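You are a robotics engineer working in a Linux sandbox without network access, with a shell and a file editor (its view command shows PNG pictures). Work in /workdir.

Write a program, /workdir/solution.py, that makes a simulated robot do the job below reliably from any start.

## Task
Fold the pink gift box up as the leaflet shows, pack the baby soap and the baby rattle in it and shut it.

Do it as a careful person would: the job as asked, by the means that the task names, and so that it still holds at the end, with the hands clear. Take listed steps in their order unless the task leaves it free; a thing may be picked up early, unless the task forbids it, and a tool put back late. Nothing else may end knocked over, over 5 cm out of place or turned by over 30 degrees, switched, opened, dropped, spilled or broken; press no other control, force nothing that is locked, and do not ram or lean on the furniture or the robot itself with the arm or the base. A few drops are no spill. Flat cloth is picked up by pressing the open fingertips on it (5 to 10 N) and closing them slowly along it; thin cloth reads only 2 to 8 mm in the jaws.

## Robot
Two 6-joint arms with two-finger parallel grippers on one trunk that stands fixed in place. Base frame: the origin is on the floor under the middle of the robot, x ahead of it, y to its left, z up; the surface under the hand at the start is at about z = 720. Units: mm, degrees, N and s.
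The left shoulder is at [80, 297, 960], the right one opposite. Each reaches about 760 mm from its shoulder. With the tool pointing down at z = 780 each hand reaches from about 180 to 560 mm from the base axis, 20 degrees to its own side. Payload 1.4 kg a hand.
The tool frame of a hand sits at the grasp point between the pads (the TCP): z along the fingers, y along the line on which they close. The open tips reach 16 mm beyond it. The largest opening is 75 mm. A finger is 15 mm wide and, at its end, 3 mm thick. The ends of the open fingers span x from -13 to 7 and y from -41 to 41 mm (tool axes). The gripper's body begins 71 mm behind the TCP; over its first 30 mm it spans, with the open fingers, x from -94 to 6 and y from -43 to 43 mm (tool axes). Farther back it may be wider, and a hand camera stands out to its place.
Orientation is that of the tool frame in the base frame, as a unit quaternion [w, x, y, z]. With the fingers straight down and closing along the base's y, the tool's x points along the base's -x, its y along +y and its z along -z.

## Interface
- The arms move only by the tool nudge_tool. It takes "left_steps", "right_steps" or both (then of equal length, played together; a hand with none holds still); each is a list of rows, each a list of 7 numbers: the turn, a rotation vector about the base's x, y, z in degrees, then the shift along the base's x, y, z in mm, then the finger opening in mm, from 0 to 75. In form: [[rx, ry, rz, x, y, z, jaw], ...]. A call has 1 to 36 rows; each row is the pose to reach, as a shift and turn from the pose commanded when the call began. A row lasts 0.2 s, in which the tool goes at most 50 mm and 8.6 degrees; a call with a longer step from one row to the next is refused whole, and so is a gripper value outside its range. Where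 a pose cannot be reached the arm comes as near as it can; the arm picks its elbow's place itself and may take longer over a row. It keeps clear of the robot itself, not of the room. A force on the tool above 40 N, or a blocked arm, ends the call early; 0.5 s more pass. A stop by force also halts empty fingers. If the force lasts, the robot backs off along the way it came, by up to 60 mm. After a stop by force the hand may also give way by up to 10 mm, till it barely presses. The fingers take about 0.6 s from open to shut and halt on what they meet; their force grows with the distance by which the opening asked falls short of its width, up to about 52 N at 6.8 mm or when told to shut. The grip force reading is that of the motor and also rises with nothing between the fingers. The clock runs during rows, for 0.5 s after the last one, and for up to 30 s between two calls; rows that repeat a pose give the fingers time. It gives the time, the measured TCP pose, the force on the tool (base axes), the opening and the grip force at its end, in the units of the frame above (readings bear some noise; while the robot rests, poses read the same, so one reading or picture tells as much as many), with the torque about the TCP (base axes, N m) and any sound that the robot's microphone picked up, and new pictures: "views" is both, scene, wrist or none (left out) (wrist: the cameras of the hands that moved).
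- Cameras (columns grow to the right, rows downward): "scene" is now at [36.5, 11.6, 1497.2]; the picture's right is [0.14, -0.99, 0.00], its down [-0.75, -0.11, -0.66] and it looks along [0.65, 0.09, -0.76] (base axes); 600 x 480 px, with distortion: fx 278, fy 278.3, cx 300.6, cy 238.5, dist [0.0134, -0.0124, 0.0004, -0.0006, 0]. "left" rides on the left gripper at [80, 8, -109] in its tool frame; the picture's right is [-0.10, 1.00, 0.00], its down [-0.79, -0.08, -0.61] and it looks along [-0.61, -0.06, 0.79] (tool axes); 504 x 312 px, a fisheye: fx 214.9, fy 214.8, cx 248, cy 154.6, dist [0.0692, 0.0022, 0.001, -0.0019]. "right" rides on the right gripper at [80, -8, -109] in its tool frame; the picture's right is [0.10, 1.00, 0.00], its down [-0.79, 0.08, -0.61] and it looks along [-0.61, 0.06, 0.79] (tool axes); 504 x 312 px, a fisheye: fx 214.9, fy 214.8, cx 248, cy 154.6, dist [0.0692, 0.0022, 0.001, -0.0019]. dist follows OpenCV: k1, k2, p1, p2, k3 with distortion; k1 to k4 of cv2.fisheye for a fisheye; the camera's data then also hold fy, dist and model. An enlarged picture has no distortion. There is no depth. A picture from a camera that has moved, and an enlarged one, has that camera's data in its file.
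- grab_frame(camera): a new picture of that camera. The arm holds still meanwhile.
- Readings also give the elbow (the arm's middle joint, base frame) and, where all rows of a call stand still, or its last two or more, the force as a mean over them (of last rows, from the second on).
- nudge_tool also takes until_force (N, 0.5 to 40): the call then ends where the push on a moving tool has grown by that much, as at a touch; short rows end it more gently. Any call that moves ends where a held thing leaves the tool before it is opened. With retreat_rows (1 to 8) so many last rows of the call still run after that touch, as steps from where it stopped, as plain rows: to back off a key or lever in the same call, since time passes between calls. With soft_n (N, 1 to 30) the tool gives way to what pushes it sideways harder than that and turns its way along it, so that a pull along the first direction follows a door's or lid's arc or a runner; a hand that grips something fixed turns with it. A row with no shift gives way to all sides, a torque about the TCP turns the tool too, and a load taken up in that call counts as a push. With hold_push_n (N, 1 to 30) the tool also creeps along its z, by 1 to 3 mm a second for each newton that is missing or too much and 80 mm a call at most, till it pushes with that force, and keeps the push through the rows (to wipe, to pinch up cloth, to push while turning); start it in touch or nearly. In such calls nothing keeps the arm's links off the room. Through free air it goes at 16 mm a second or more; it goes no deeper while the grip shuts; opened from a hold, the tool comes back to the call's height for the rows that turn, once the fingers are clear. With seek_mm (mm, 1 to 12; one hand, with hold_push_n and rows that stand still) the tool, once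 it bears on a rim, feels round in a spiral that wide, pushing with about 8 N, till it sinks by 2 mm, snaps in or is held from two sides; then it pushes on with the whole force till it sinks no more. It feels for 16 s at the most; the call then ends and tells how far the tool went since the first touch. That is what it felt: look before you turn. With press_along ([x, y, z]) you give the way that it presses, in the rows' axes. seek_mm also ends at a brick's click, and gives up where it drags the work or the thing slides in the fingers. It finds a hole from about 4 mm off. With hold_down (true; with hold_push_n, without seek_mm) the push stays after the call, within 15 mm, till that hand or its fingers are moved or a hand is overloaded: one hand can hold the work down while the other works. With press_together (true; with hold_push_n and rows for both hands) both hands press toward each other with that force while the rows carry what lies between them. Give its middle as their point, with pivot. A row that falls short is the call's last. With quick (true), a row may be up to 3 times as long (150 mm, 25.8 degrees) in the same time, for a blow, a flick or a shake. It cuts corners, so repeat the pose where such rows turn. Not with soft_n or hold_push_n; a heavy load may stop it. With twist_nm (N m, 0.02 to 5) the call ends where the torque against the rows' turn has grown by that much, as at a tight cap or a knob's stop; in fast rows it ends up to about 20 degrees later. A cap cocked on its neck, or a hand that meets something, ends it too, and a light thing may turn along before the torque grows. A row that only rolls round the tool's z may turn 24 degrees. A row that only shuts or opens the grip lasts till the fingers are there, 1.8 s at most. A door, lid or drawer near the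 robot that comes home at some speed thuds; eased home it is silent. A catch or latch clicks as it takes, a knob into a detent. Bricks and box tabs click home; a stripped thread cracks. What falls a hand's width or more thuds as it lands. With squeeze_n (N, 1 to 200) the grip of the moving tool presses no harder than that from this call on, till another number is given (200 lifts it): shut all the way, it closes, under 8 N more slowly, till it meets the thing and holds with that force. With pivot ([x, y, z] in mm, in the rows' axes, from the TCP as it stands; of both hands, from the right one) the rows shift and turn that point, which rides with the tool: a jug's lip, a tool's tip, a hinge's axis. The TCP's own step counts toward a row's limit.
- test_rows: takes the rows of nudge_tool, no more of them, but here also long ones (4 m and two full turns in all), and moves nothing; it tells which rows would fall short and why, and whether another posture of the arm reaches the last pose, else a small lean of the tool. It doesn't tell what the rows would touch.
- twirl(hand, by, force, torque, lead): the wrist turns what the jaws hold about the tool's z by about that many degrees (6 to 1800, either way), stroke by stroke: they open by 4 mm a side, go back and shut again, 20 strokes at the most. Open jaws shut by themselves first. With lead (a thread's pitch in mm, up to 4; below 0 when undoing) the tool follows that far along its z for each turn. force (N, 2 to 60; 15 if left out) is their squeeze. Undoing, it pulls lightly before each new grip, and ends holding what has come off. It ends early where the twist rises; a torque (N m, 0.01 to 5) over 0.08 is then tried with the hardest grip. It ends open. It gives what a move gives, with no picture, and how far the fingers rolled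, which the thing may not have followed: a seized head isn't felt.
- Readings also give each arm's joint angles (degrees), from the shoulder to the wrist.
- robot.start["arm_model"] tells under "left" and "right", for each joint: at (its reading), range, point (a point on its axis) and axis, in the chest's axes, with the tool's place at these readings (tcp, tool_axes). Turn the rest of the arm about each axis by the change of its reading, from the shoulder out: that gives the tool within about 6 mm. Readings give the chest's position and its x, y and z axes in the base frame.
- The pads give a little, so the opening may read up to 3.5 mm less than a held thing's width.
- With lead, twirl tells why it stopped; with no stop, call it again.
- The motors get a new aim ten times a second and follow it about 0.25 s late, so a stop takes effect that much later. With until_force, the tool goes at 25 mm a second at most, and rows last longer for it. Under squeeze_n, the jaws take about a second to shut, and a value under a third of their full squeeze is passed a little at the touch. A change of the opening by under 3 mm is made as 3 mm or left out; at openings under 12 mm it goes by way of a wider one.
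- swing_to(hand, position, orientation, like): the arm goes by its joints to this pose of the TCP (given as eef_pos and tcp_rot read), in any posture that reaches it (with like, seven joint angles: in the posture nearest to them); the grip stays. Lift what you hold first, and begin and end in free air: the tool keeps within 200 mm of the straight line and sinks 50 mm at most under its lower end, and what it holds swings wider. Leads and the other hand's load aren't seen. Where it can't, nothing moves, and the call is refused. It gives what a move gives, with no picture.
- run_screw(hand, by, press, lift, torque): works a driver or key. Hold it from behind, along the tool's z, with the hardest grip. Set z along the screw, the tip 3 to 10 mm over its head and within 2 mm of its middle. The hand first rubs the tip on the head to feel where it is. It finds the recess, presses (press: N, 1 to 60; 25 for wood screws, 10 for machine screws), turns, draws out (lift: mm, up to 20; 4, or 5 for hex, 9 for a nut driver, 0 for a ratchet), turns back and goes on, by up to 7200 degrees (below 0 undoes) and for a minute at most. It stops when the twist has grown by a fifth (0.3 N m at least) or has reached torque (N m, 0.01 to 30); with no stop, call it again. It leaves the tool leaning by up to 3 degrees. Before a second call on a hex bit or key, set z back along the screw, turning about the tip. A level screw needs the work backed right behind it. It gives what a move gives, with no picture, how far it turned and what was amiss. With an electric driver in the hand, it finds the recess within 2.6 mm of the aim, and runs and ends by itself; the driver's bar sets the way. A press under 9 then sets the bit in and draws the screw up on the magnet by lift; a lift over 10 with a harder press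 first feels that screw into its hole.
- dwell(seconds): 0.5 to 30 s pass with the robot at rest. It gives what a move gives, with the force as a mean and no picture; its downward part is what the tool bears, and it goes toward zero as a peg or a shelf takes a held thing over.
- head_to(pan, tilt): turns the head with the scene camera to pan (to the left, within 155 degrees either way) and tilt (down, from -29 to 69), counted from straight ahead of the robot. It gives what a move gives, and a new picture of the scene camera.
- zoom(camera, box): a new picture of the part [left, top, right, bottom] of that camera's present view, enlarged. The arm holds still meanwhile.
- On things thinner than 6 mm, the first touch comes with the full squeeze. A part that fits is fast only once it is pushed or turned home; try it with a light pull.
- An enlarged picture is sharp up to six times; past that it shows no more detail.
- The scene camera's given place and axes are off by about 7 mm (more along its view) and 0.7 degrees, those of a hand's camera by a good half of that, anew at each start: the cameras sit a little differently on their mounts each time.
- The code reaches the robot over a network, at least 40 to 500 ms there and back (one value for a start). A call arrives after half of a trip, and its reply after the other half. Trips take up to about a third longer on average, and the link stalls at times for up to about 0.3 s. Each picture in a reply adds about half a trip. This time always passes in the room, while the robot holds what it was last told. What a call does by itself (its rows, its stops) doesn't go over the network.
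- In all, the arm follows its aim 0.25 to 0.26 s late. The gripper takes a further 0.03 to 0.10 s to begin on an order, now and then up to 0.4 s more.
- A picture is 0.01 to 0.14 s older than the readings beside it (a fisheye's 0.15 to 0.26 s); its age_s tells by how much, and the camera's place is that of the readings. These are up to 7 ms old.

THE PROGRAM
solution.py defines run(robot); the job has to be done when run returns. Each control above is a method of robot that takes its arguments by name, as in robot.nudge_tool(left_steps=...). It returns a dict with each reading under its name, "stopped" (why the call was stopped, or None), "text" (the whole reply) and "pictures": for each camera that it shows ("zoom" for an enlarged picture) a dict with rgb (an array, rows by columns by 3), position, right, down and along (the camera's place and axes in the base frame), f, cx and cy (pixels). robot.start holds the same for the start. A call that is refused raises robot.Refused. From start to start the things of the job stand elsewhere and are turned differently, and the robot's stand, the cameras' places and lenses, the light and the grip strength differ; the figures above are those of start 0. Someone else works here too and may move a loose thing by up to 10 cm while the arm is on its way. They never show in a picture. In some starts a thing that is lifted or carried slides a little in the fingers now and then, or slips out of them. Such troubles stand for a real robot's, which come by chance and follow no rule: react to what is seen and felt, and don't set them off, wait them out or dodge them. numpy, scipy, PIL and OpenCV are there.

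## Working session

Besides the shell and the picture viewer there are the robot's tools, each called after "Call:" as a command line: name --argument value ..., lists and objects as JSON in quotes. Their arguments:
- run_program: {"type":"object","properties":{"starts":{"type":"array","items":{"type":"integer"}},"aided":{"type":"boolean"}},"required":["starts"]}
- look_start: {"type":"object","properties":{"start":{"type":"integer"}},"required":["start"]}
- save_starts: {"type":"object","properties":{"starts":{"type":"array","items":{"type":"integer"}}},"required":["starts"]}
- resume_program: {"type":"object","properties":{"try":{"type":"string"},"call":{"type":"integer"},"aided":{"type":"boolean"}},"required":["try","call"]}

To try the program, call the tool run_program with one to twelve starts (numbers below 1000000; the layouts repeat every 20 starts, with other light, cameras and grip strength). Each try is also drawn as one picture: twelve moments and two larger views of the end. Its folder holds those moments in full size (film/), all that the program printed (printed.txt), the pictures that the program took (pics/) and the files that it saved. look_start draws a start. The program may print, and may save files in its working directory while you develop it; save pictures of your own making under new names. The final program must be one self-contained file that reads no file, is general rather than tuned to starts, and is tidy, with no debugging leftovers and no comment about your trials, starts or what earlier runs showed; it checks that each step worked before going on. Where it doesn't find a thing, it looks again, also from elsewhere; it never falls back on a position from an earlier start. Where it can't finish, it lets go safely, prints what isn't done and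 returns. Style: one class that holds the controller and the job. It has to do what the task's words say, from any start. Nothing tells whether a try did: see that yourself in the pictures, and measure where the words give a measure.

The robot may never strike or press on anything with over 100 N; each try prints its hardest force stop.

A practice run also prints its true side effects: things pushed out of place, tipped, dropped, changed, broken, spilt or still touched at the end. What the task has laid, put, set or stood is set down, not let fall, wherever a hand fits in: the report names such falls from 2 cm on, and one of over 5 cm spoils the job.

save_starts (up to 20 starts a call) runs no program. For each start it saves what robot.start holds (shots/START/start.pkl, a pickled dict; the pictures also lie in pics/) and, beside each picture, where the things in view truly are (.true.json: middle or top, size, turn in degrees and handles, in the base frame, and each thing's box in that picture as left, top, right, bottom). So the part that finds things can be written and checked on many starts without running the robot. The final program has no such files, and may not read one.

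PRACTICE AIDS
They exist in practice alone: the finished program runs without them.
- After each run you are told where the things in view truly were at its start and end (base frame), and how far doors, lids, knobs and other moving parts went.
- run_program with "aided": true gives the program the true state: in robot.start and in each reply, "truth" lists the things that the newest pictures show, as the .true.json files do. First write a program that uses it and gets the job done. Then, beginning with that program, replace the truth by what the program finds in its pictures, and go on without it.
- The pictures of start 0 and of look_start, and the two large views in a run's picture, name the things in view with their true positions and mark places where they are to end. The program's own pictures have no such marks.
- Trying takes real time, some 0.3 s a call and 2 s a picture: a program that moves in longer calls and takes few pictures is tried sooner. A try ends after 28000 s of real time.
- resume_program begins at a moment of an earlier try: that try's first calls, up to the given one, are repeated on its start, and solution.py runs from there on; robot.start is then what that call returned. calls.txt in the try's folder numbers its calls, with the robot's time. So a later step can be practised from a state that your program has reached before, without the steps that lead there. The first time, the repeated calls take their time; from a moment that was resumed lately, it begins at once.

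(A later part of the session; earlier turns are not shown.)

View /workdir/pics/m.png

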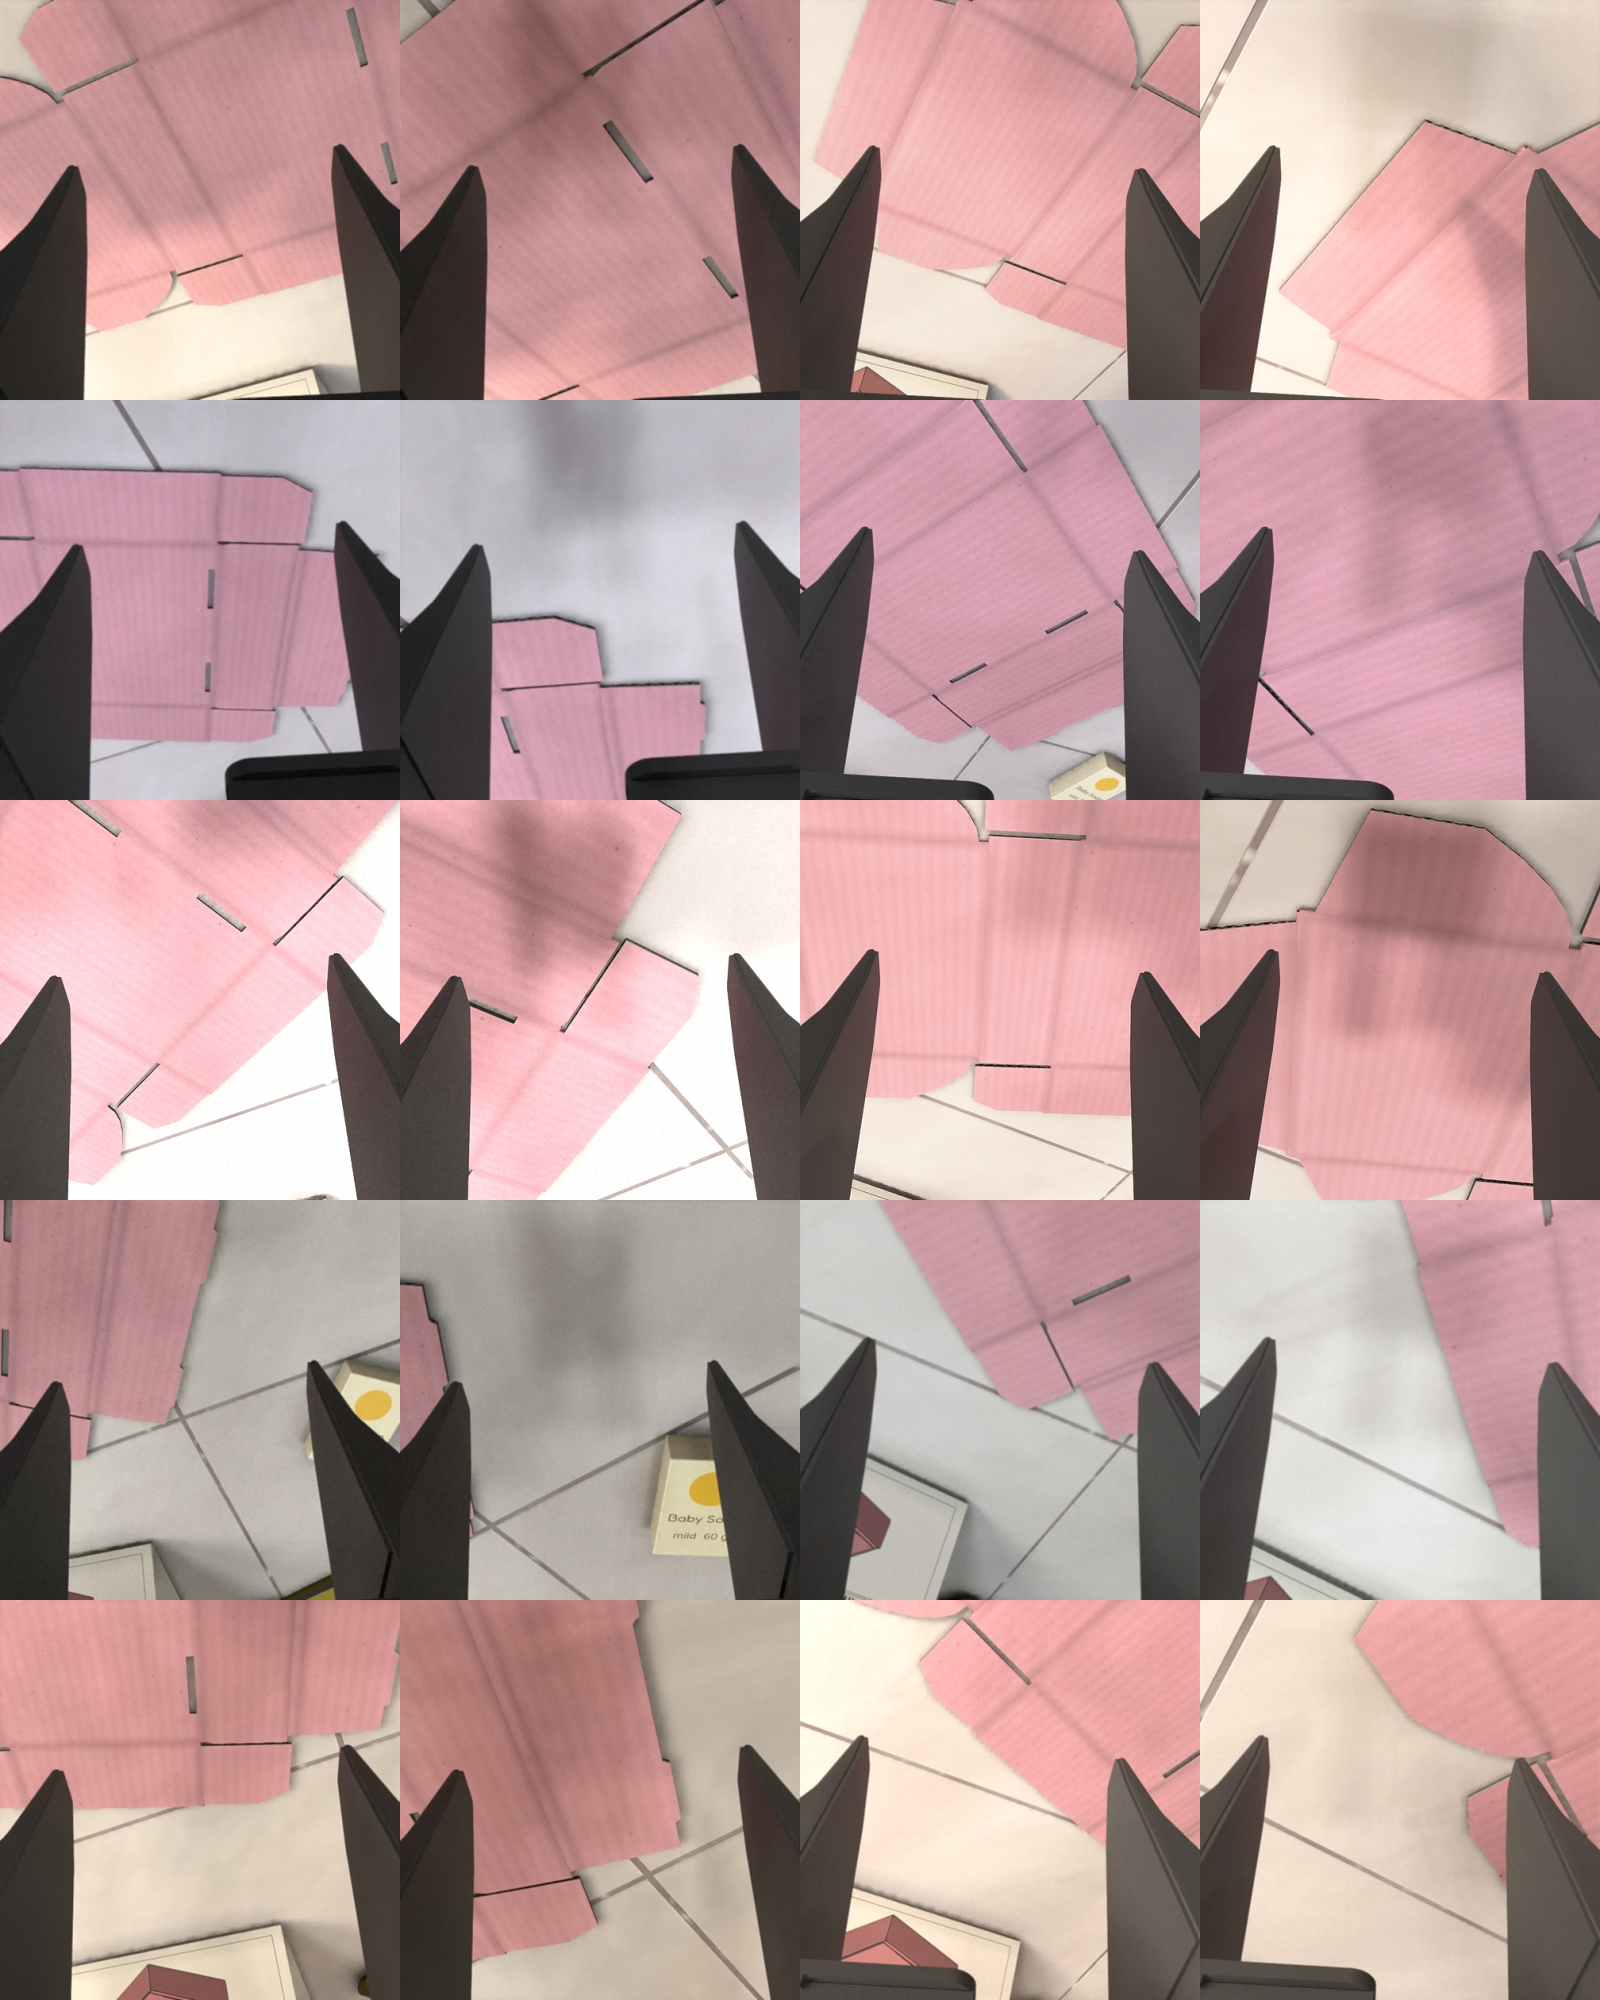

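```bash
cd /workdir && ls && ls src dev && cat b.sh && cat src/00_head.py
```

```text
__pycache__
b.sh
dev
pics
runs
shots
solution.py
src
start0
dev:
aid.py
base.py
cal.pkl
ctl.py
ctl3.py
dry.py
e1.py
e10.py
e11.py
e12.py
e13.py
e14.py
e15.py
e16.py
e17.py
e18.py
e19.py
e2.py
e20.py
e3.py
e4.py
e5.py
e6.py
e7.py
e8.py
e9.py
fit0.py
j1.py
lag.py
mkres.py
model.py
mont.py
off.py
prim.py
prim2.py
prim3.py
prim4.py
prim5.py
prim6.py
prim7.py
prim8.py
rec.py
res.py
st0.py
t1.py
t10.py
t11.py
t12.py
t13.py
t14.py
t15.py
t2.py
t3.py
t4.py
t5.py
t6.py
t7.py
t8.py
t9.py
tips.py

src:
00_head.py
10_motion.py
20_sight.py
#!/bin/bash
cd /workdir; cat "$@" > solution.py; python3 -m py_compile solution.py
"""Fold the pink gift box, pack the baby soap and the baby rattle in it, and shut it.

Units are mm, degrees and N. The box frame lies on the table under the middle of the box's base:
y points to the lid, x to the side called right, z up. A panel's angle is 0 flat and 90 folded up.
The arms are soft, so each pose comes with the force the hand is to exert there, and the joints are
told to lead by just what that force takes.
"""
from types import SimpleNamespace

import cv2
import numpy as np
from scipy.optimize import least_squares
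from scipy.spatial.transform import Rotation

TABLE = 720.0
UP = np.array([0.0, 0.0, 1.0])
ZERO = np.zeros(3)
TIP = np.array([0.0, 0.0, 16.0])
DOWN = np.diag([-1.0, 1.0, -1.0])
OPEN = 75.0
TIP_GAP = 1.2
SPAN = OPEN + TIP_GAP

# The arms, from the shoulder to the wrist.
JOINTS = [0, 1, 3, 4, 5, 6]
STIFFNESS = np.array([76, 76, 76, 9.2, 9.2, 9.2])       # N m / rad
GEAR_GIVE = np.array([0.04, 0.04, 0.04, 0.53, 0.53, 0.53])  # degrees / N m, hidden from the readings
FRICTION = np.array([0.4, 1.45, 1.1, 1.0, 0.9, 0.55])   # degrees by which a moving joint trails
MOST_LEAD = np.array([9, 9, 9, 23.5, 23.5, 23.5])       # beyond this an arm counts as blocked
SAG = np.array([0, 0.5 / 400, 0, 0.8 / 100, 0, 0])      # degrees / mm of the hand's lever arm
TRUNK = 185.0                                           # nothing of a hand fits nearer than this

# Poses from which each hand looks at the flat blank: x, y to its own side, height, yaw, roll, pitch.
SURVEY = [(330, 110, 190, -20, 0, 0), (400, 150, 100, 0, 40, 0), (360, 130, 110, 10, 58, 10),
          (390, 80, 110, -55, 20, 10), (340, 110, 120, -95, -25, 0), (370, 100, 100, -80, 25, 0),
          (440, 120, 90, -125, 0, 10), (330, 40, 90, -45, -15, 15), (340, 30, 100, 50, 15, 20),
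          (420, 60, 130, 15, -10, 25), (350, 190, 90, -30, 0, 0)]

# The blank.
CARD = 3.0
PINK = 33.0


def sind(angle):
    return np.sin(np.radians(angle))


def cosd(angle):
    return np.cos(np.radians(angle))


def norm(vector):
    return float(np.linalg.norm(vector))


def unit(vector):
    return np.asarray(vector, float) / norm(vector)


def wrap(angle, period=360):
    return (angle + period / 2) % period - period / 2


def turn(x=0.0, y=0.0, z=0.0):
    """The rotation matrix of a rotation vector."""
    return cv2.Rodrigues(np.radians([float(x), float(y), float(z)]))[0]


def turn_of(matrix):
    return np.degrees(Rotation.from_matrix(matrix).as_rotvec())


def squared_up(columns):
    left, _, right = np.linalg.svd(np.array(columns, float).T)
    return left @ right


def tool_axes(closing, pointing=-UP):
    closing, pointing = unit(closing), unit(pointing)
    return np.column_stack([np.cross(closing, pointing), closing, pointing])


def way(p, R, jaw, force=ZERO, at=TIP):
    """A pose of the tool, its opening, and the force it exerts at the tool point `at`."""
    return SimpleNamespace(p=np.array(p, float), R=R, jaw=jaw,
                           force=np.array(force, float), at=np.array(at, float))


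def vary(old, shift=ZERO, **changes):
    return way(**{**vars(old), 'p': old.p + shift, **changes})


def hull(pose):
    """Points that enclose the fingers, body, camera and wrist of a hand."""
    side = pose.jaw / 2
    half = [(6, side + 3, 16), (-6, side + 3, 16), (6, side + 7, -12), (-33, side + 5, -17),
            (6, side + 21, -45), (-55, side + 12, -40), (-95, 20, -52), (6, 45, -71), (-95, 45, -71),
            (100, 22, -104), (100, 22, -132), (-74, 30, -160)]
    return pose.p + np.array(half + [(x, -y, z) for x, y, z in half]) @ pose.R.T


def forward(hand, q):
    """The tool's pose, and a point on and the direction of each joint's axis."""
    R, shift, points, axes = np.eye(3), ZERO, [], []
    for point, axis, angle in zip(hand.points, hand.axes, q - hand.home):
        points.append(R @ point + shift)
        axes.append(R @ axis)
        R = R @ turn(*axis * angle)
        shift = points[-1] - R @ point
    return R @ hand.tcp + shift, R @ hand.tool, np.array(points), np.array(axes)


def misread(hand, q, offset=None):
    """How far the joints truly are from the readings q."""
    p, R, points, axes = forward(hand, q)
    lever = (np.cross(p - R @ [44, 0, 90] - points, -UP) * axes).sum(1)
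    return (hand.offset if offset is None else offset) + SAG * lever


def true_pose(hand, q, offset=None):
    return forward(hand, q + misread(hand, q, offset))[:2]


def inverse(hand, pose, q):
    """The readings, near q, at which the tool truly is at the pose; None if out of reach."""
    for _ in range(60):
        p, R, points, axes = forward(hand, q + misread(hand, q))
        error = np.r_[pose.p - p, 200 * np.radians(turn_of(pose.R @ R.T))]
        if norm(error) < 0.05:
            break
        J = np.r_[np.cross(axes, p - points).T, 200 * axes.T]
        step = np.degrees(np.linalg.solve(J.T @ J + 50 * np.eye(6), J.T @ error))
        q = np.clip(q + step / max(1, abs(step).max() / 25), *hand.limits)
    return q if norm(error) < 1 else None


def mirrored(half):
    return half + [(-x, y) for x, y in half[::-1]]


def blank_panels():
    """Each panel's parent, a point on and the axis of its crease, its outline and its cut edges."""
    def panel(parent, pivot, axis, outline, cut):
        return SimpleNamespace(parent=parent, pivot=np.array([*pivot, CARD / 2]),
                               axis=np.array([*axis, 0.0]), outline=np.array(outline, float), cut=cut)

    def flipped(outline, sx, sy=1):
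        return np.array(outline) * [sx, sy]

    side = [(86.5, -63.6), (139.8, -63.6), (139.8, 63.6), (86.5, 63.6)]
    ear = [(90, 63.4), (90, 122.4), (128, 122.4), (138, 103), (138, 63.4)]
    inner = [(83.3, -126.6), (80.6, -177.7), (65, -177.7), (63.5, -180.7), (31.5, -180.7), (30, -177.7)]
    wing = [(82.3, 125.7), (91.9, 127.4), (101.2, 133.3), (109.8, 143.3), (118.4, 156.5), (127.3, 174.5),
            (127.3, 217.4), (82.3, 235.2)]
    panels = {
        'base': panel(None, (0, 0), (0, 0), mirrored([(86.5, -66.7), (86.5, 66.7)]), []),
        'front': panel('base', (0, -66.7), (-1, 0),
                       mirrored([(86.6, -66.7), (88.2, -72), (88.2, -119.9)]), [1, 3]),
        'top': panel('front', (0, -119.9), (-1, 0), mirrored([(83.6, -119.9), (83.3, -126.6)]), []),
        'inner': panel('top', (0, -126.6), (-1, 0), mirrored(inner), [0, 1, 3, 5, 7, 9, 10]),
        'back': panel('base', (0, 66.7), (1, 0), mirrored([(86.4, 66.7), (86.4, 119.8)]), [0, 2]),
        'lid': panel('back', (0, 119.8), (1, 0), mirrored([(82.3, 119.8), (82.3, 242.6)]), []),
        'flap': panel('lid', (0, 242.6), (1, 0), mirrored([(78, 242.6), (66.7, 286.2)]), [0, 1, 2]),
    }
    for hand, sx in (('right', 1), ('left', -1)):
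        panels[f'{hand} side'] = panel('base', (86.5 * sx, 0), (0, -sx), flipped(side, sx), [1])
        panels[f'{hand} wing'] = panel('lid', (82 * sx, 0), (0, -sx), flipped(wing, sx), range(7))
        for end, sy in (('front', -1), ('back', 1)):
            panels[f'{hand} {end} ear'] = panel(f'{hand} side', (0, 63.4 * sy), (sy, 0),
                                                flipped(ear, sx, sy), range(4))
    return panels


def blank_edges():
    """Points along the cut edges: panel number, place, direction of the edge, outward direction."""
    found = []
    for number, panel in enumerate(PANELS.values()):
        starts, ends = panel.outline, np.roll(panel.outline, -1, 0)
        sense = np.sign(np.sum(starts[:, 0] * ends[:, 1] - starts[:, 1] * ends[:, 0]))
        for start, end in zip(starts[list(panel.cut)], ends[list(panel.cut)]):
            along, count = unit(end - start), max(1, int(norm(end - start) / 4))
            found += [[number, *(start + (end - start) * (k + 0.5) / count), *along,
                       sense * along[1], -sense * along[0]] for k in range(count)]
    return np.array(found)


def blank_masks():
    """Each panel drawn into a picture of the flat blank, one pixel a millimetre."""
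    masks = np.zeros((len(PANELS), 600, 600), np.uint8)
    for mask, panel in zip(masks, PANELS.values()):
        cv2.fillPoly(mask, [np.round(panel.outline + 300).astype(np.int32)], 1)
    return masks.astype(bool)


def lineage(name):
    return [name] + lineage(PANELS[name].parent) if name else []


PANELS = blank_panels()
EDGES = blank_edges()
MASKS = blank_masks()
MOVES = np.array([[crease in lineage(name) for crease in PANELS] for name in PANELS])


def panel_frames(place, angles):
    """For each panel R and t that take a point of the flat blank to R @ point + t in the base frame."""
    frames = {None: (turn(z=place[2]), np.array([*place[:2], TABLE]))}
    for name, panel in PANELS.items():
        R, t = frames[panel.parent]
        fold = turn(*panel.axis * angles[name])
        frames[name] = R @ fold, R @ (panel.pivot - fold @ panel.pivot) + t
    return tuple(np.array([frames[name][k] for name in PANELS]) for k in (0, 1))


def corners(frames):
    return [panel.outline @ R[:, :2].T + R[:, 2] * CARD / 2 + t
            for panel, R, t in zip(PANELS.values(), *frames)]


def first_hit(frames, eye, points):
    """Where the rays from the eye meet the card first: 1 at the points, infinite if they miss."""
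    origins = np.einsum('ni,nij->nj', eye - frames[1], frames[0])[:, None]
    rays = (points - eye) @ frames[0]
    far = (CARD * (origins[..., 2] > CARD / 2) - origins[..., 2]) / (rays[..., 2] + 1e-9)
    cell = np.clip(origins + far[..., None] * rays + 300.5, 0, 599).astype(int)
    hit = MASKS[np.arange(len(PANELS))[:, None], cell[..., 1], cell[..., 0]] & (far > 0)
    return np.where(hit, far, np.inf).min(0)


def project(camera, points):
    x, y, z = np.moveaxis((points - camera.p) @ camera.R, -1, 0)
    lens = camera.lens
    if lens.get('model') == 'fisheye':
        radius = np.hypot(x, y) + 1e-9
        angle = np.arctan2(radius, z)
        scale = angle * np.polyval([*lens['dist'][::-1], 1], angle ** 2) / radius
    else:
        k1, k2 = lens.get('dist', [0, 0])[:2]
        z = np.maximum(z, 1)
        scale = np.polyval([k2, k1, 1], np.minimum((x ** 2 + y ** 2) / z ** 2, 3)) / z
    return np.stack([lens['cx'] + lens['f'] * scale * x,
                     lens['cy'] + lens.get('fy', lens['f']) * scale * y], -1)


def sample(image, pixels, outside=0):
    """The image's values at an array of rows of pixel places."""
    return cv2.remap(image, pixels.astype(np.float32), None, cv2.INTER_LINEAR, borderValue=outside)


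def table_grid(x_range, y_range, step, height=0.0):
    x, y = np.meshgrid(np.arange(*x_range, step), np.arange(*y_range, step), indexing='ij')
    return np.stack([x, y, np.full(x.shape, TABLE + height)], -1)


def visible_edges(camera, frames):
    """The cut edges in view: their points, panel numbers, pixels and outward normals in the picture."""
    number = EDGES[:, 0].astype(int)
    R, t = frames[0][number], frames[1][number]
    upper = np.einsum('ni,ni->n', camera.p - t, R[:, :, 2]) > CARD / 2
    points = np.einsum('nij,nj->ni', R, np.c_[EDGES[:, 1:3], CARD * upper]) + t
    along, out = (np.einsum('nij,nj->ni', R[:, :, :2], EDGES[:, k:k + 2]) for k in (3, 5))
    pixels = project(camera, points)
    normals = (project(camera, points + along) - pixels)[:, ::-1] * [1, -1]
    normals /= np.linalg.norm(normals, axis=1)[:, None] + 1e-9
    normals *= np.sign(((project(camera, points + out) - pixels) * normals).sum(1))[:, None]
    seen = first_hit(frames, camera.p, points) > 1 - 4 / np.linalg.norm(points - camera.p, axis=1)
    seen &= sample(camera.clear, pixels[None])[0] > 0.99
    return points[seen], number[seen], pixels[seen], normals[seen]


def match_edges(camera, frames, reach):
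    """Look across each edge, up to `reach` pixels, for the place where the pink ends."""
    points, number, pixels, normals = visible_edges(camera, frames)
    if not len(points):
        return points, number, pixels, normals, np.zeros(0, bool)
    steps = np.arange(-reach - 1.5, reach + 1.6, 0.5)
    probes = pixels[:, None] + normals[:, None] * steps[:, None]
    pink = sample(camera.pink, probes)
    fall = (pink[:, :-4] - pink[:, 4:]) * (sample(camera.clear, probes)[:, 2:-2] > 0.99)
    steps = steps[2:-2]
    best = np.clip((fall * (1 - 0.5 * (steps / (reach + 1)) ** 2)).argmax(1), 1, len(steps) - 2)
    before, peak, after = (fall[np.arange(len(best)), best + k] for k in (-1, 0, 1))
    shift = steps[best] + np.clip((before - after) / np.minimum(before - 2 * peak + after, -1e-6), -2, 2) / 4
    return points, number, pixels + normals * shift[:, None], normals, (peak > 10) & (before * after > 0)
```

```bash
cd /workdir && cat src/10_motion.py && cat src/20_sight.py
```

```text
class GiftBoxJob:
    """The controller of both arms, what it knows of the table, and the steps of the job."""

    def __init__(self, robot):
        self.robot = robot
        self.reply = robot.start
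        self.left, self.right = self.hands = self.new_hand('left', 1), self.new_hand('right', -1)
        self.head_turn, self.head_shift = np.eye(3), ZERO
        self.place = None
        self.angles = dict.fromkeys(PANELS, 0.0)
        self.heard = ''

    # Moving the arms

    def new_hand(self, name, side):
        model, chest = self.robot.start['arm_model'][name], np.array([0, 0, 960.0])
        home, limits, points, axes = (np.array(model[key], float)[JOINTS]
                                      for key in ('at', 'range', 'point', 'axis'))
        hand = SimpleNamespace(
            name=name, side=side, home=home, limits=limits.T + [[1], [-1]], points=points + chest,
            axes=axes / np.linalg.norm(axes, axis=1)[:, None], tcp=model['tcp'] + chest,
            tool=squared_up(model['tool_axes']), offset=np.zeros(6), lag=np.zeros(6),
            q=home, sent=home, aim=(home, OPEN), adrift=True, views=[], tips=None)
        p, R = forward(hand, home)[:2]
        picture = self.robot.start['pictures'][name]
        hand.mount = hand.given_mount = (
            R.T @ (picture['position'] - p),
            R.T @ squared_up([picture[key] for key in ('right', 'down', 'along')]))
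        hand.way = way(*true_pose(hand, home), OPEN)
        return hand

    def readings(self, hand):
        return np.array(self.reply[hand.name + '_joint angles'])[JOINTS]

    def opening(self, hand):
        return self.reply[hand.name + '_opening']

    def felt_pose(self, hand):
        """Where the tool has got to, allowing for what the gears give under load."""
        q = self.readings(hand)
        lead = hand.sent - q
        torque = np.radians(lead - np.clip(lead, -FRICTION / 2, FRICTION / 2)) * STIFFNESS
        return true_pose(hand, q - GEAR_GIVE * torque)

    @staticmethod
    def joints_for(hand, pose, q):
        q = inverse(hand, pose, q)
        if q is None:
            raise RuntimeError(f'the {hand.name} hand cannot reach {np.round(pose.p)}')
        return q

    def line(self, hand, poses, speed=6, turning=4):
        """Straight stretches through the poses, at so many mm and degrees a row."""
        q, start, path = hand.q, hand.way, []
        for end in poses:
            change = turn_of(end.R @ start.R.T)
            count = int(np.ceil(max(1, norm(end.p - start.p) / speed, norm(change) / turning,
                                    norm(end.force - start.force) / 4, abs(end.jaw - start.jaw) / 20)))
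            for k in np.arange(1, count + 1) / count:
                blend = {key: value + (vars(end)[key] - value) * k for key, value in vars(start).items()}
                pose = way(**{**blend, 'R': turn(*change * k) @ start.R})
                q = self.joints_for(hand, pose, q)
                path.append((q, pose))
            start = end
        return path

    @staticmethod
    def command(hand, q, pose):
        """What to tell the joints so that they get to q against their friction and exert the force."""
        p, R, points, axes = forward(hand, q)
        lead = np.degrees(np.cross(axes, p + R @ pose.at - points) @ pose.force / 1000 / STIFFNESS)
        hand.lag = np.clip(hand.lag + 12 * (q - hand.q), -FRICTION, FRICTION)
        hand.q, hand.way = q, pose
        hand.aim = q + hand.lag + lead / max(1, abs(lead / MOST_LEAD).max()), pose.jaw
        return hand.aim

    def short_rows(self, aims):
        """The aims, with more put between them wherever a row would be too long."""
        hands = [hand for hand in self.hands if hand.name in aims[0]]
        last, rows = {hand.name: hand.sent for hand in hands}, []
        for aim in aims:
            count = 1
            for hand in hands:
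                start, end = forward(hand, last[hand.name]), forward(hand, aim[hand.name][0])
                count = max(count, norm(end[0] - start[0]) / 45, norm(turn_of(end[1] @ start[1].T)) / 7.8)
            count = int(np.ceil(count))
            rows += [{name: (last[name] + (q - last[name]) * k / count, jaw)
                      for name, (q, jaw) in aim.items()} for k in range(1, count + 1)]
            last = {name: q for name, (q, _) in aim.items()}
        return rows

    def send(self, rows, options):
        steps = {}
        for hand in self.hands:
            if hand.name in rows[0]:
                p0, R0 = forward(hand, hand.sent)[:2]
                steps[hand.name + '_steps'] = listed = []
                for hand.sent, jaw in (row[hand.name] for row in rows):
                    p, R = forward(hand, hand.sent)[:2]
                    listed.append(np.r_[turn_of(R @ R0.T), p - p0, np.clip(jaw, 0, OPEN)].tolist())
        self.reply = self.robot.nudge_tool(**steps, **options)
        self.heard += str(self.reply.get('heard') or '')

    def play(self, *paths, **options):
        """Run paths, each given as (hand, path), side by side; go on after a harmless stop."""
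        aims = {hand.name: [self.command(hand, *step) for step in path] for hand, path in paths}
        todo = [{name: steps[min(k, len(steps) - 1)] for name, steps in aims.items()}
                for k in range(max(map(len, aims.values())))]
        stops = 0
        while todo:
            rows = self.short_rows(todo)
            self.send(rows[:36], options)
            todo, stopped = rows[36:], self.reply['stopped']
            if not stopped and 'out of reach' not in self.reply['text']:
                continue
            for hand in self.hands:
                hand.sent, hand.adrift = self.readings(hand), True
            stops += 1
            if stops > 3 or not stopped or not ('held thing' in stopped or 'blocked' in stopped):
                raise RuntimeError(stopped or 'a hand fell short of its way')
            row = int(stopped.split('row ')[1].split()[0])
            todo = [{**{hand.name: hand.aim for hand in self.hands}, **aim} for aim in rows[row - 1:]]

    def go(self, hand, poses, speed=6, turning=4, **options):
        self.play((hand, self.line(hand, poses, speed, turning)), **options)

    def wait(self, seconds):
        self.reply = self.robot.dwell(seconds=seconds)
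        self.heard += str(self.reply.get('heard') or '')

    def swing(self, hand, pose):
        """Go by the joints through free air; after a stop, first pin down the commanded pose anew."""
        if hand.adrift:
            p, R = forward(hand, hand.sent)[:2]
            self.reply = self.robot.swing_to(
                hand=hand.name, position=p.tolist(), like=np.insert(hand.sent, 2, 0).tolist(),
                orientation=np.roll(Rotation.from_matrix(R).as_quat(), 1).tolist())
            hand.adrift = False
        q = self.joints_for(hand, pose, hand.q)
        count = int(np.ceil(max(1, abs(q - hand.q).max() / 5)))
        self.play((hand, [(hand.q + (q - hand.q) * k / count, pose) for k in range(1, count + 1)]))

    def park(self, hand):
        self.swing(hand, way([300, 380 * hand.side, 930], DOWN, OPEN))

    # Seeing the box

    def camera(self, hand=None, window=None):
        """A new picture of a hand's camera or else the scene camera, with its calibrated place."""
        name = hand.name if hand else 'scene'
        if window is None:
            picture = self.robot.grab_frame(camera=name)['pictures'][name]
        else:
            picture = self.robot.zoom(camera=name, box=[int(v) for v in window])['pictures']['zoom']
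        if hand:
            p, R = self.felt_pose(hand)
            p, R = p + R @ hand.mount[0], R @ hand.mount[1]
        else:
            p = picture['position'] + self.head_shift
            R = self.head_turn @ squared_up([picture[key] for key in ('right', 'down', 'along')])
        return self.developed(picture, p, R, hand)

    @staticmethod
    def developed(picture, p, R, hand):
        """A camera with its picture's pinkness and the part that no black gripper hides."""
        rgb = cv2.GaussianBlur(picture['rgb'].astype(np.float32), (0, 0), 0.8)
        pink, bright = rgb @ np.float32([1, -2, 1]), rgb.max(2)
        black = (bright < 0.5 * np.percentile(bright, 85)) & (pink < 20)
        black = cv2.morphologyEx(black.astype(np.uint8), cv2.MORPH_OPEN, np.ones((6, 6), np.uint8))
        clear = 1 - cv2.dilate(black, np.ones((7, 7), np.uint8), borderValue=1).astype(np.float32)
        return SimpleNamespace(p=p, R=R, lens=picture, rgb=rgb, pink=pink, clear=clear, hand=hand)

    def close_up(self, points, margin=8):
        """An enlarged scene picture that holds the points."""
        pixels = project(self.overview, np.reshape(points, (-1, 3)))
        middle, half = (pixels.max(0) + pixels.min(0)) / 2, np.ptp(pixels, axis=0) / 2 + margin
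        size = np.array(self.overview.pink.shape[::-1])
        half = size * np.clip(max(half / size), 1 / 12, 1 / 2)
        middle = np.clip(middle, half, size - half)
        return self.camera(window=np.r_[middle - half, middle + half])

    def find_box(self, camera):
        """Search the table for the box's outline; gives its x, y and turn, and how well it fits."""
        step, reach = 4.0, 320
        grid = table_grid((150 - reach, 700 + reach), (-400 - reach, 400 + reach), step, CARD)
        pixels = project(camera, grid)
        pink = sample(np.clip(camera.pink / PINK - 1, -1, 1) * camera.clear, pixels)
        pink *= (grid - camera.p) @ camera.R[:, 2] > 0
        guess = self.place if self.place is not None else [400, 0]
        best = -np.inf, None
        for yaw in range(0, 360, 3):
            shape = np.zeros((int(2 * reach / step),) * 2, np.uint8)
            for points in corners(panel_frames([*guess[:2], yaw], self.angles)):
                rays = points - camera.p
                shadow = camera.p + rays * (TABLE + CARD - camera.p[2]) / rays[:, 2:]
                cells = (shadow[:, :2] - guess[:2] + reach) / step
                cv2.fillPoly(shape, [np.round(cells[:, ::-1]).astype(np.int32)], 1)
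            template = 2 * shape.astype(np.float32) - cv2.dilate(shape, np.ones((13, 13), np.uint8))
            score = cv2.matchTemplate(pink, template, cv2.TM_CCORR) / abs(template).sum()
            cell = np.unravel_index(score.argmax(), score.shape)
            if score[cell] > best[0]:
                best = score[cell], np.r_[grid[cell][:2] + reach, yaw]
        return best[1], best[0]

    def fit(self, cameras, reaches, slack, loose=(), camera_slack=None):
        """Fit the box's place, its angles and the cameras' places to the cut edges in the pictures.

        `slack` is how far the box may be from where it is thought to be, `loose` the same for
        panels' angles, `camera_slack` for the cameras (mm, degrees). Gives the share of the
        edges in view that were found, and the information on all unknowns.
        """
        loose = dict(loose)
        spread = [slack, slack, slack / 2] + [loose.get(name, 0.01) for name in PANELS]
        for camera in cameras:
            spread += list(np.repeat(camera_slack or ((1.5, 0.4) if camera.hand else (0.01, 0.001)), 3))
        prior, moved, first = 1 / np.square(spread), np.zeros(len(spread)), 3 + len(PANELS)
        for reach in reaches:
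            frames = panel_frames(self.place, self.angles)
            blocks, misses, looked = [], [], 0
            for k, camera in enumerate(cameras):
                points, number, pixels, normals, found = match_edges(camera, frames, reach)
                points, number, pixels, normals = (v[found] for v in (points, number, pixels, normals))
                miss, *shifted = (((project(camera, points + shift) - pixels) * normals).sum(1)
                                  for shift in np.r_[[ZERO], np.eye(3) * 0.01])
                slope = (np.array(shifted) - miss).T / 0.01
                block = np.zeros((len(miss), len(spread)))
                block[:, :2] = slope[:, :2]
                block[:, 2] = np.radians(np.cross(points - frames[1][0], slope)[:, 2])
                for j, (panel, R, t) in enumerate(zip(PANELS.values(), *frames)):
                    moment = np.cross(points - R @ panel.pivot - t, slope) @ R @ panel.axis
                    block[:, 3 + j] = np.radians(moment) * MOVES[number, j]
                block[:, first + 6 * k:][:, :6] = -np.c_[slope, np.radians(np.cross(points - camera.p, slope))]
                blocks.append(block)
                misses.append(miss)
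                looked += len(found)
            J, miss, scale, step = np.vstack(blocks), np.concatenate(misses), max(0.6, reach / 4), 0 * moved
            for _ in range(5):
                weight = 0.25 / (scale ** 2 + (miss + J @ step) ** 2)
                information = J.T @ (J * weight[:, None]) + np.diag(prior)
                step = -np.linalg.solve(information, J.T @ (weight * miss) + prior * moved)
            moved += step
            self.place = self.place + step[:3]
            self.angles = {name: angle + change for (name, angle), change in zip(self.angles.items(), step[3:])}
            for camera, change in zip(cameras, step[first:].reshape(-1, 6)):
                camera.p, camera.R = camera.p + change[:3], turn(*change[3:]) @ camera.R
        return np.sum(abs(miss + J @ step) < 1) / max(looked, 20), information

    # Calibrating the cameras and the arms on the flat blank

    def calibrate_scene(self):
        for hand in self.hands:
            self.park(hand)
        self.reply = self.robot.head_to(pan=0, tilt=62)
        self.wait(0.5)
        self.overview = self.camera()
        self.place, score = self.find_box(self.overview)
        if score < 0.4:
            raise RuntimeError('the flat box is not to be seen')
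        camera = self.close_up(np.vstack(corners(panel_frames(self.place, self.angles))))
        p, R = camera.p, camera.R
        self.fit([camera], (10, 6, 4, 2, 2), 20, camera_slack=(6, 0.6))
        self.head_turn, self.head_shift = camera.R @ R.T, camera.p - p

    def survey(self, hand):
        """Note where the hand's camera truly is at these readings, by what it sees of the blank."""
        camera, place = self.camera(hand), self.place
        if not hand.views:
            seen, _ = self.find_box(camera)
            about = turn(z=place[2] - seen[2])
            camera.p, camera.R = about @ (camera.p - [*seen[:2], 0]) + [*place[:2], 0], about @ camera.R
        share, information = self.fit([camera], (20, 14, 10, 6, 4, 3, 2, 2), 0.01, camera_slack=(20, 4))
        if share > 0.5:
            spread = np.linalg.inv(information)[-6:, -6:] + np.diag([0.5] * 3 + [0.02] * 3)
            hand.views.append(SimpleNamespace(q=self.readings(hand), p=camera.p, R=camera.R,
                                              weight=np.linalg.cholesky(np.linalg.inv(spread)).T))
            self.calibrate_hands()

    def calibrate_hands(self):
        """Solve for the joints' offsets, the cameras' mounts and the scene camera's error on the table."""
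        middle = np.array([*self.place[:2], 0])

        def mount(hand, change):
            return hand.given_mount[0] + change[:3], hand.given_mount[1] @ turn(*change[3:])

        def misfit(unknowns):
            about, shift = turn(z=unknowns[26]), np.r_[unknowns[24:26], 0]
            misses = [unknowns / (([2] * 6 + [3] * 3 + [0.4] * 3) * 2 + [12, 12, 0.7])]
            for hand, own in zip(self.hands, unknowns[:24].reshape(2, 12)):
                seat, tilt = mount(hand, own[6:])
                for view in hand.views:
                    p, R = true_pose(hand, view.q, own[:6])
                    misses.append(view.weight @ np.r_[p + R @ seat - about @ (view.p - middle) - middle - shift,
                                                      turn_of(R @ tilt @ (about @ view.R).T)])
            return np.concatenate(misses)

        unknowns = least_squares(misfit, np.zeros(27), loss='soft_l1', f_scale=2, ftol=1e-4).x
        about, shift = turn(z=unknowns[26]), np.r_[unknowns[24:26], 0]
        for hand, own in zip(self.hands, unknowns[:24].reshape(2, 12)):
            hand.offset, hand.mount = own[:6], mount(hand, own[6:])
            hand.way = way(*true_pose(hand, hand.q), hand.way.jaw)
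            for view in hand.views:
                view.p, view.R = about @ (view.p - middle) + middle + shift, about @ view.R
        eye = self.overview.lens['position']
        self.head_shift = about @ (eye + self.head_shift - middle) + middle + shift - eye
        self.head_turn = about @ self.head_turn
        self.place = self.place + unknowns[24:]

    def calibrate(self):
        self.calibrate_scene()
        for hand in self.hands:
            for x, y, z, yaw, roll, pitch in SURVEY:
                R = turn(z=yaw * hand.side) @ DOWN @ turn(y=-pitch) @ turn(x=roll * hand.side)
                self.swing(hand, way([x, y * hand.side, TABLE + z], R, OPEN))
                self.wait(0.5)
                self.survey(hand)
            self.park(hand)
```

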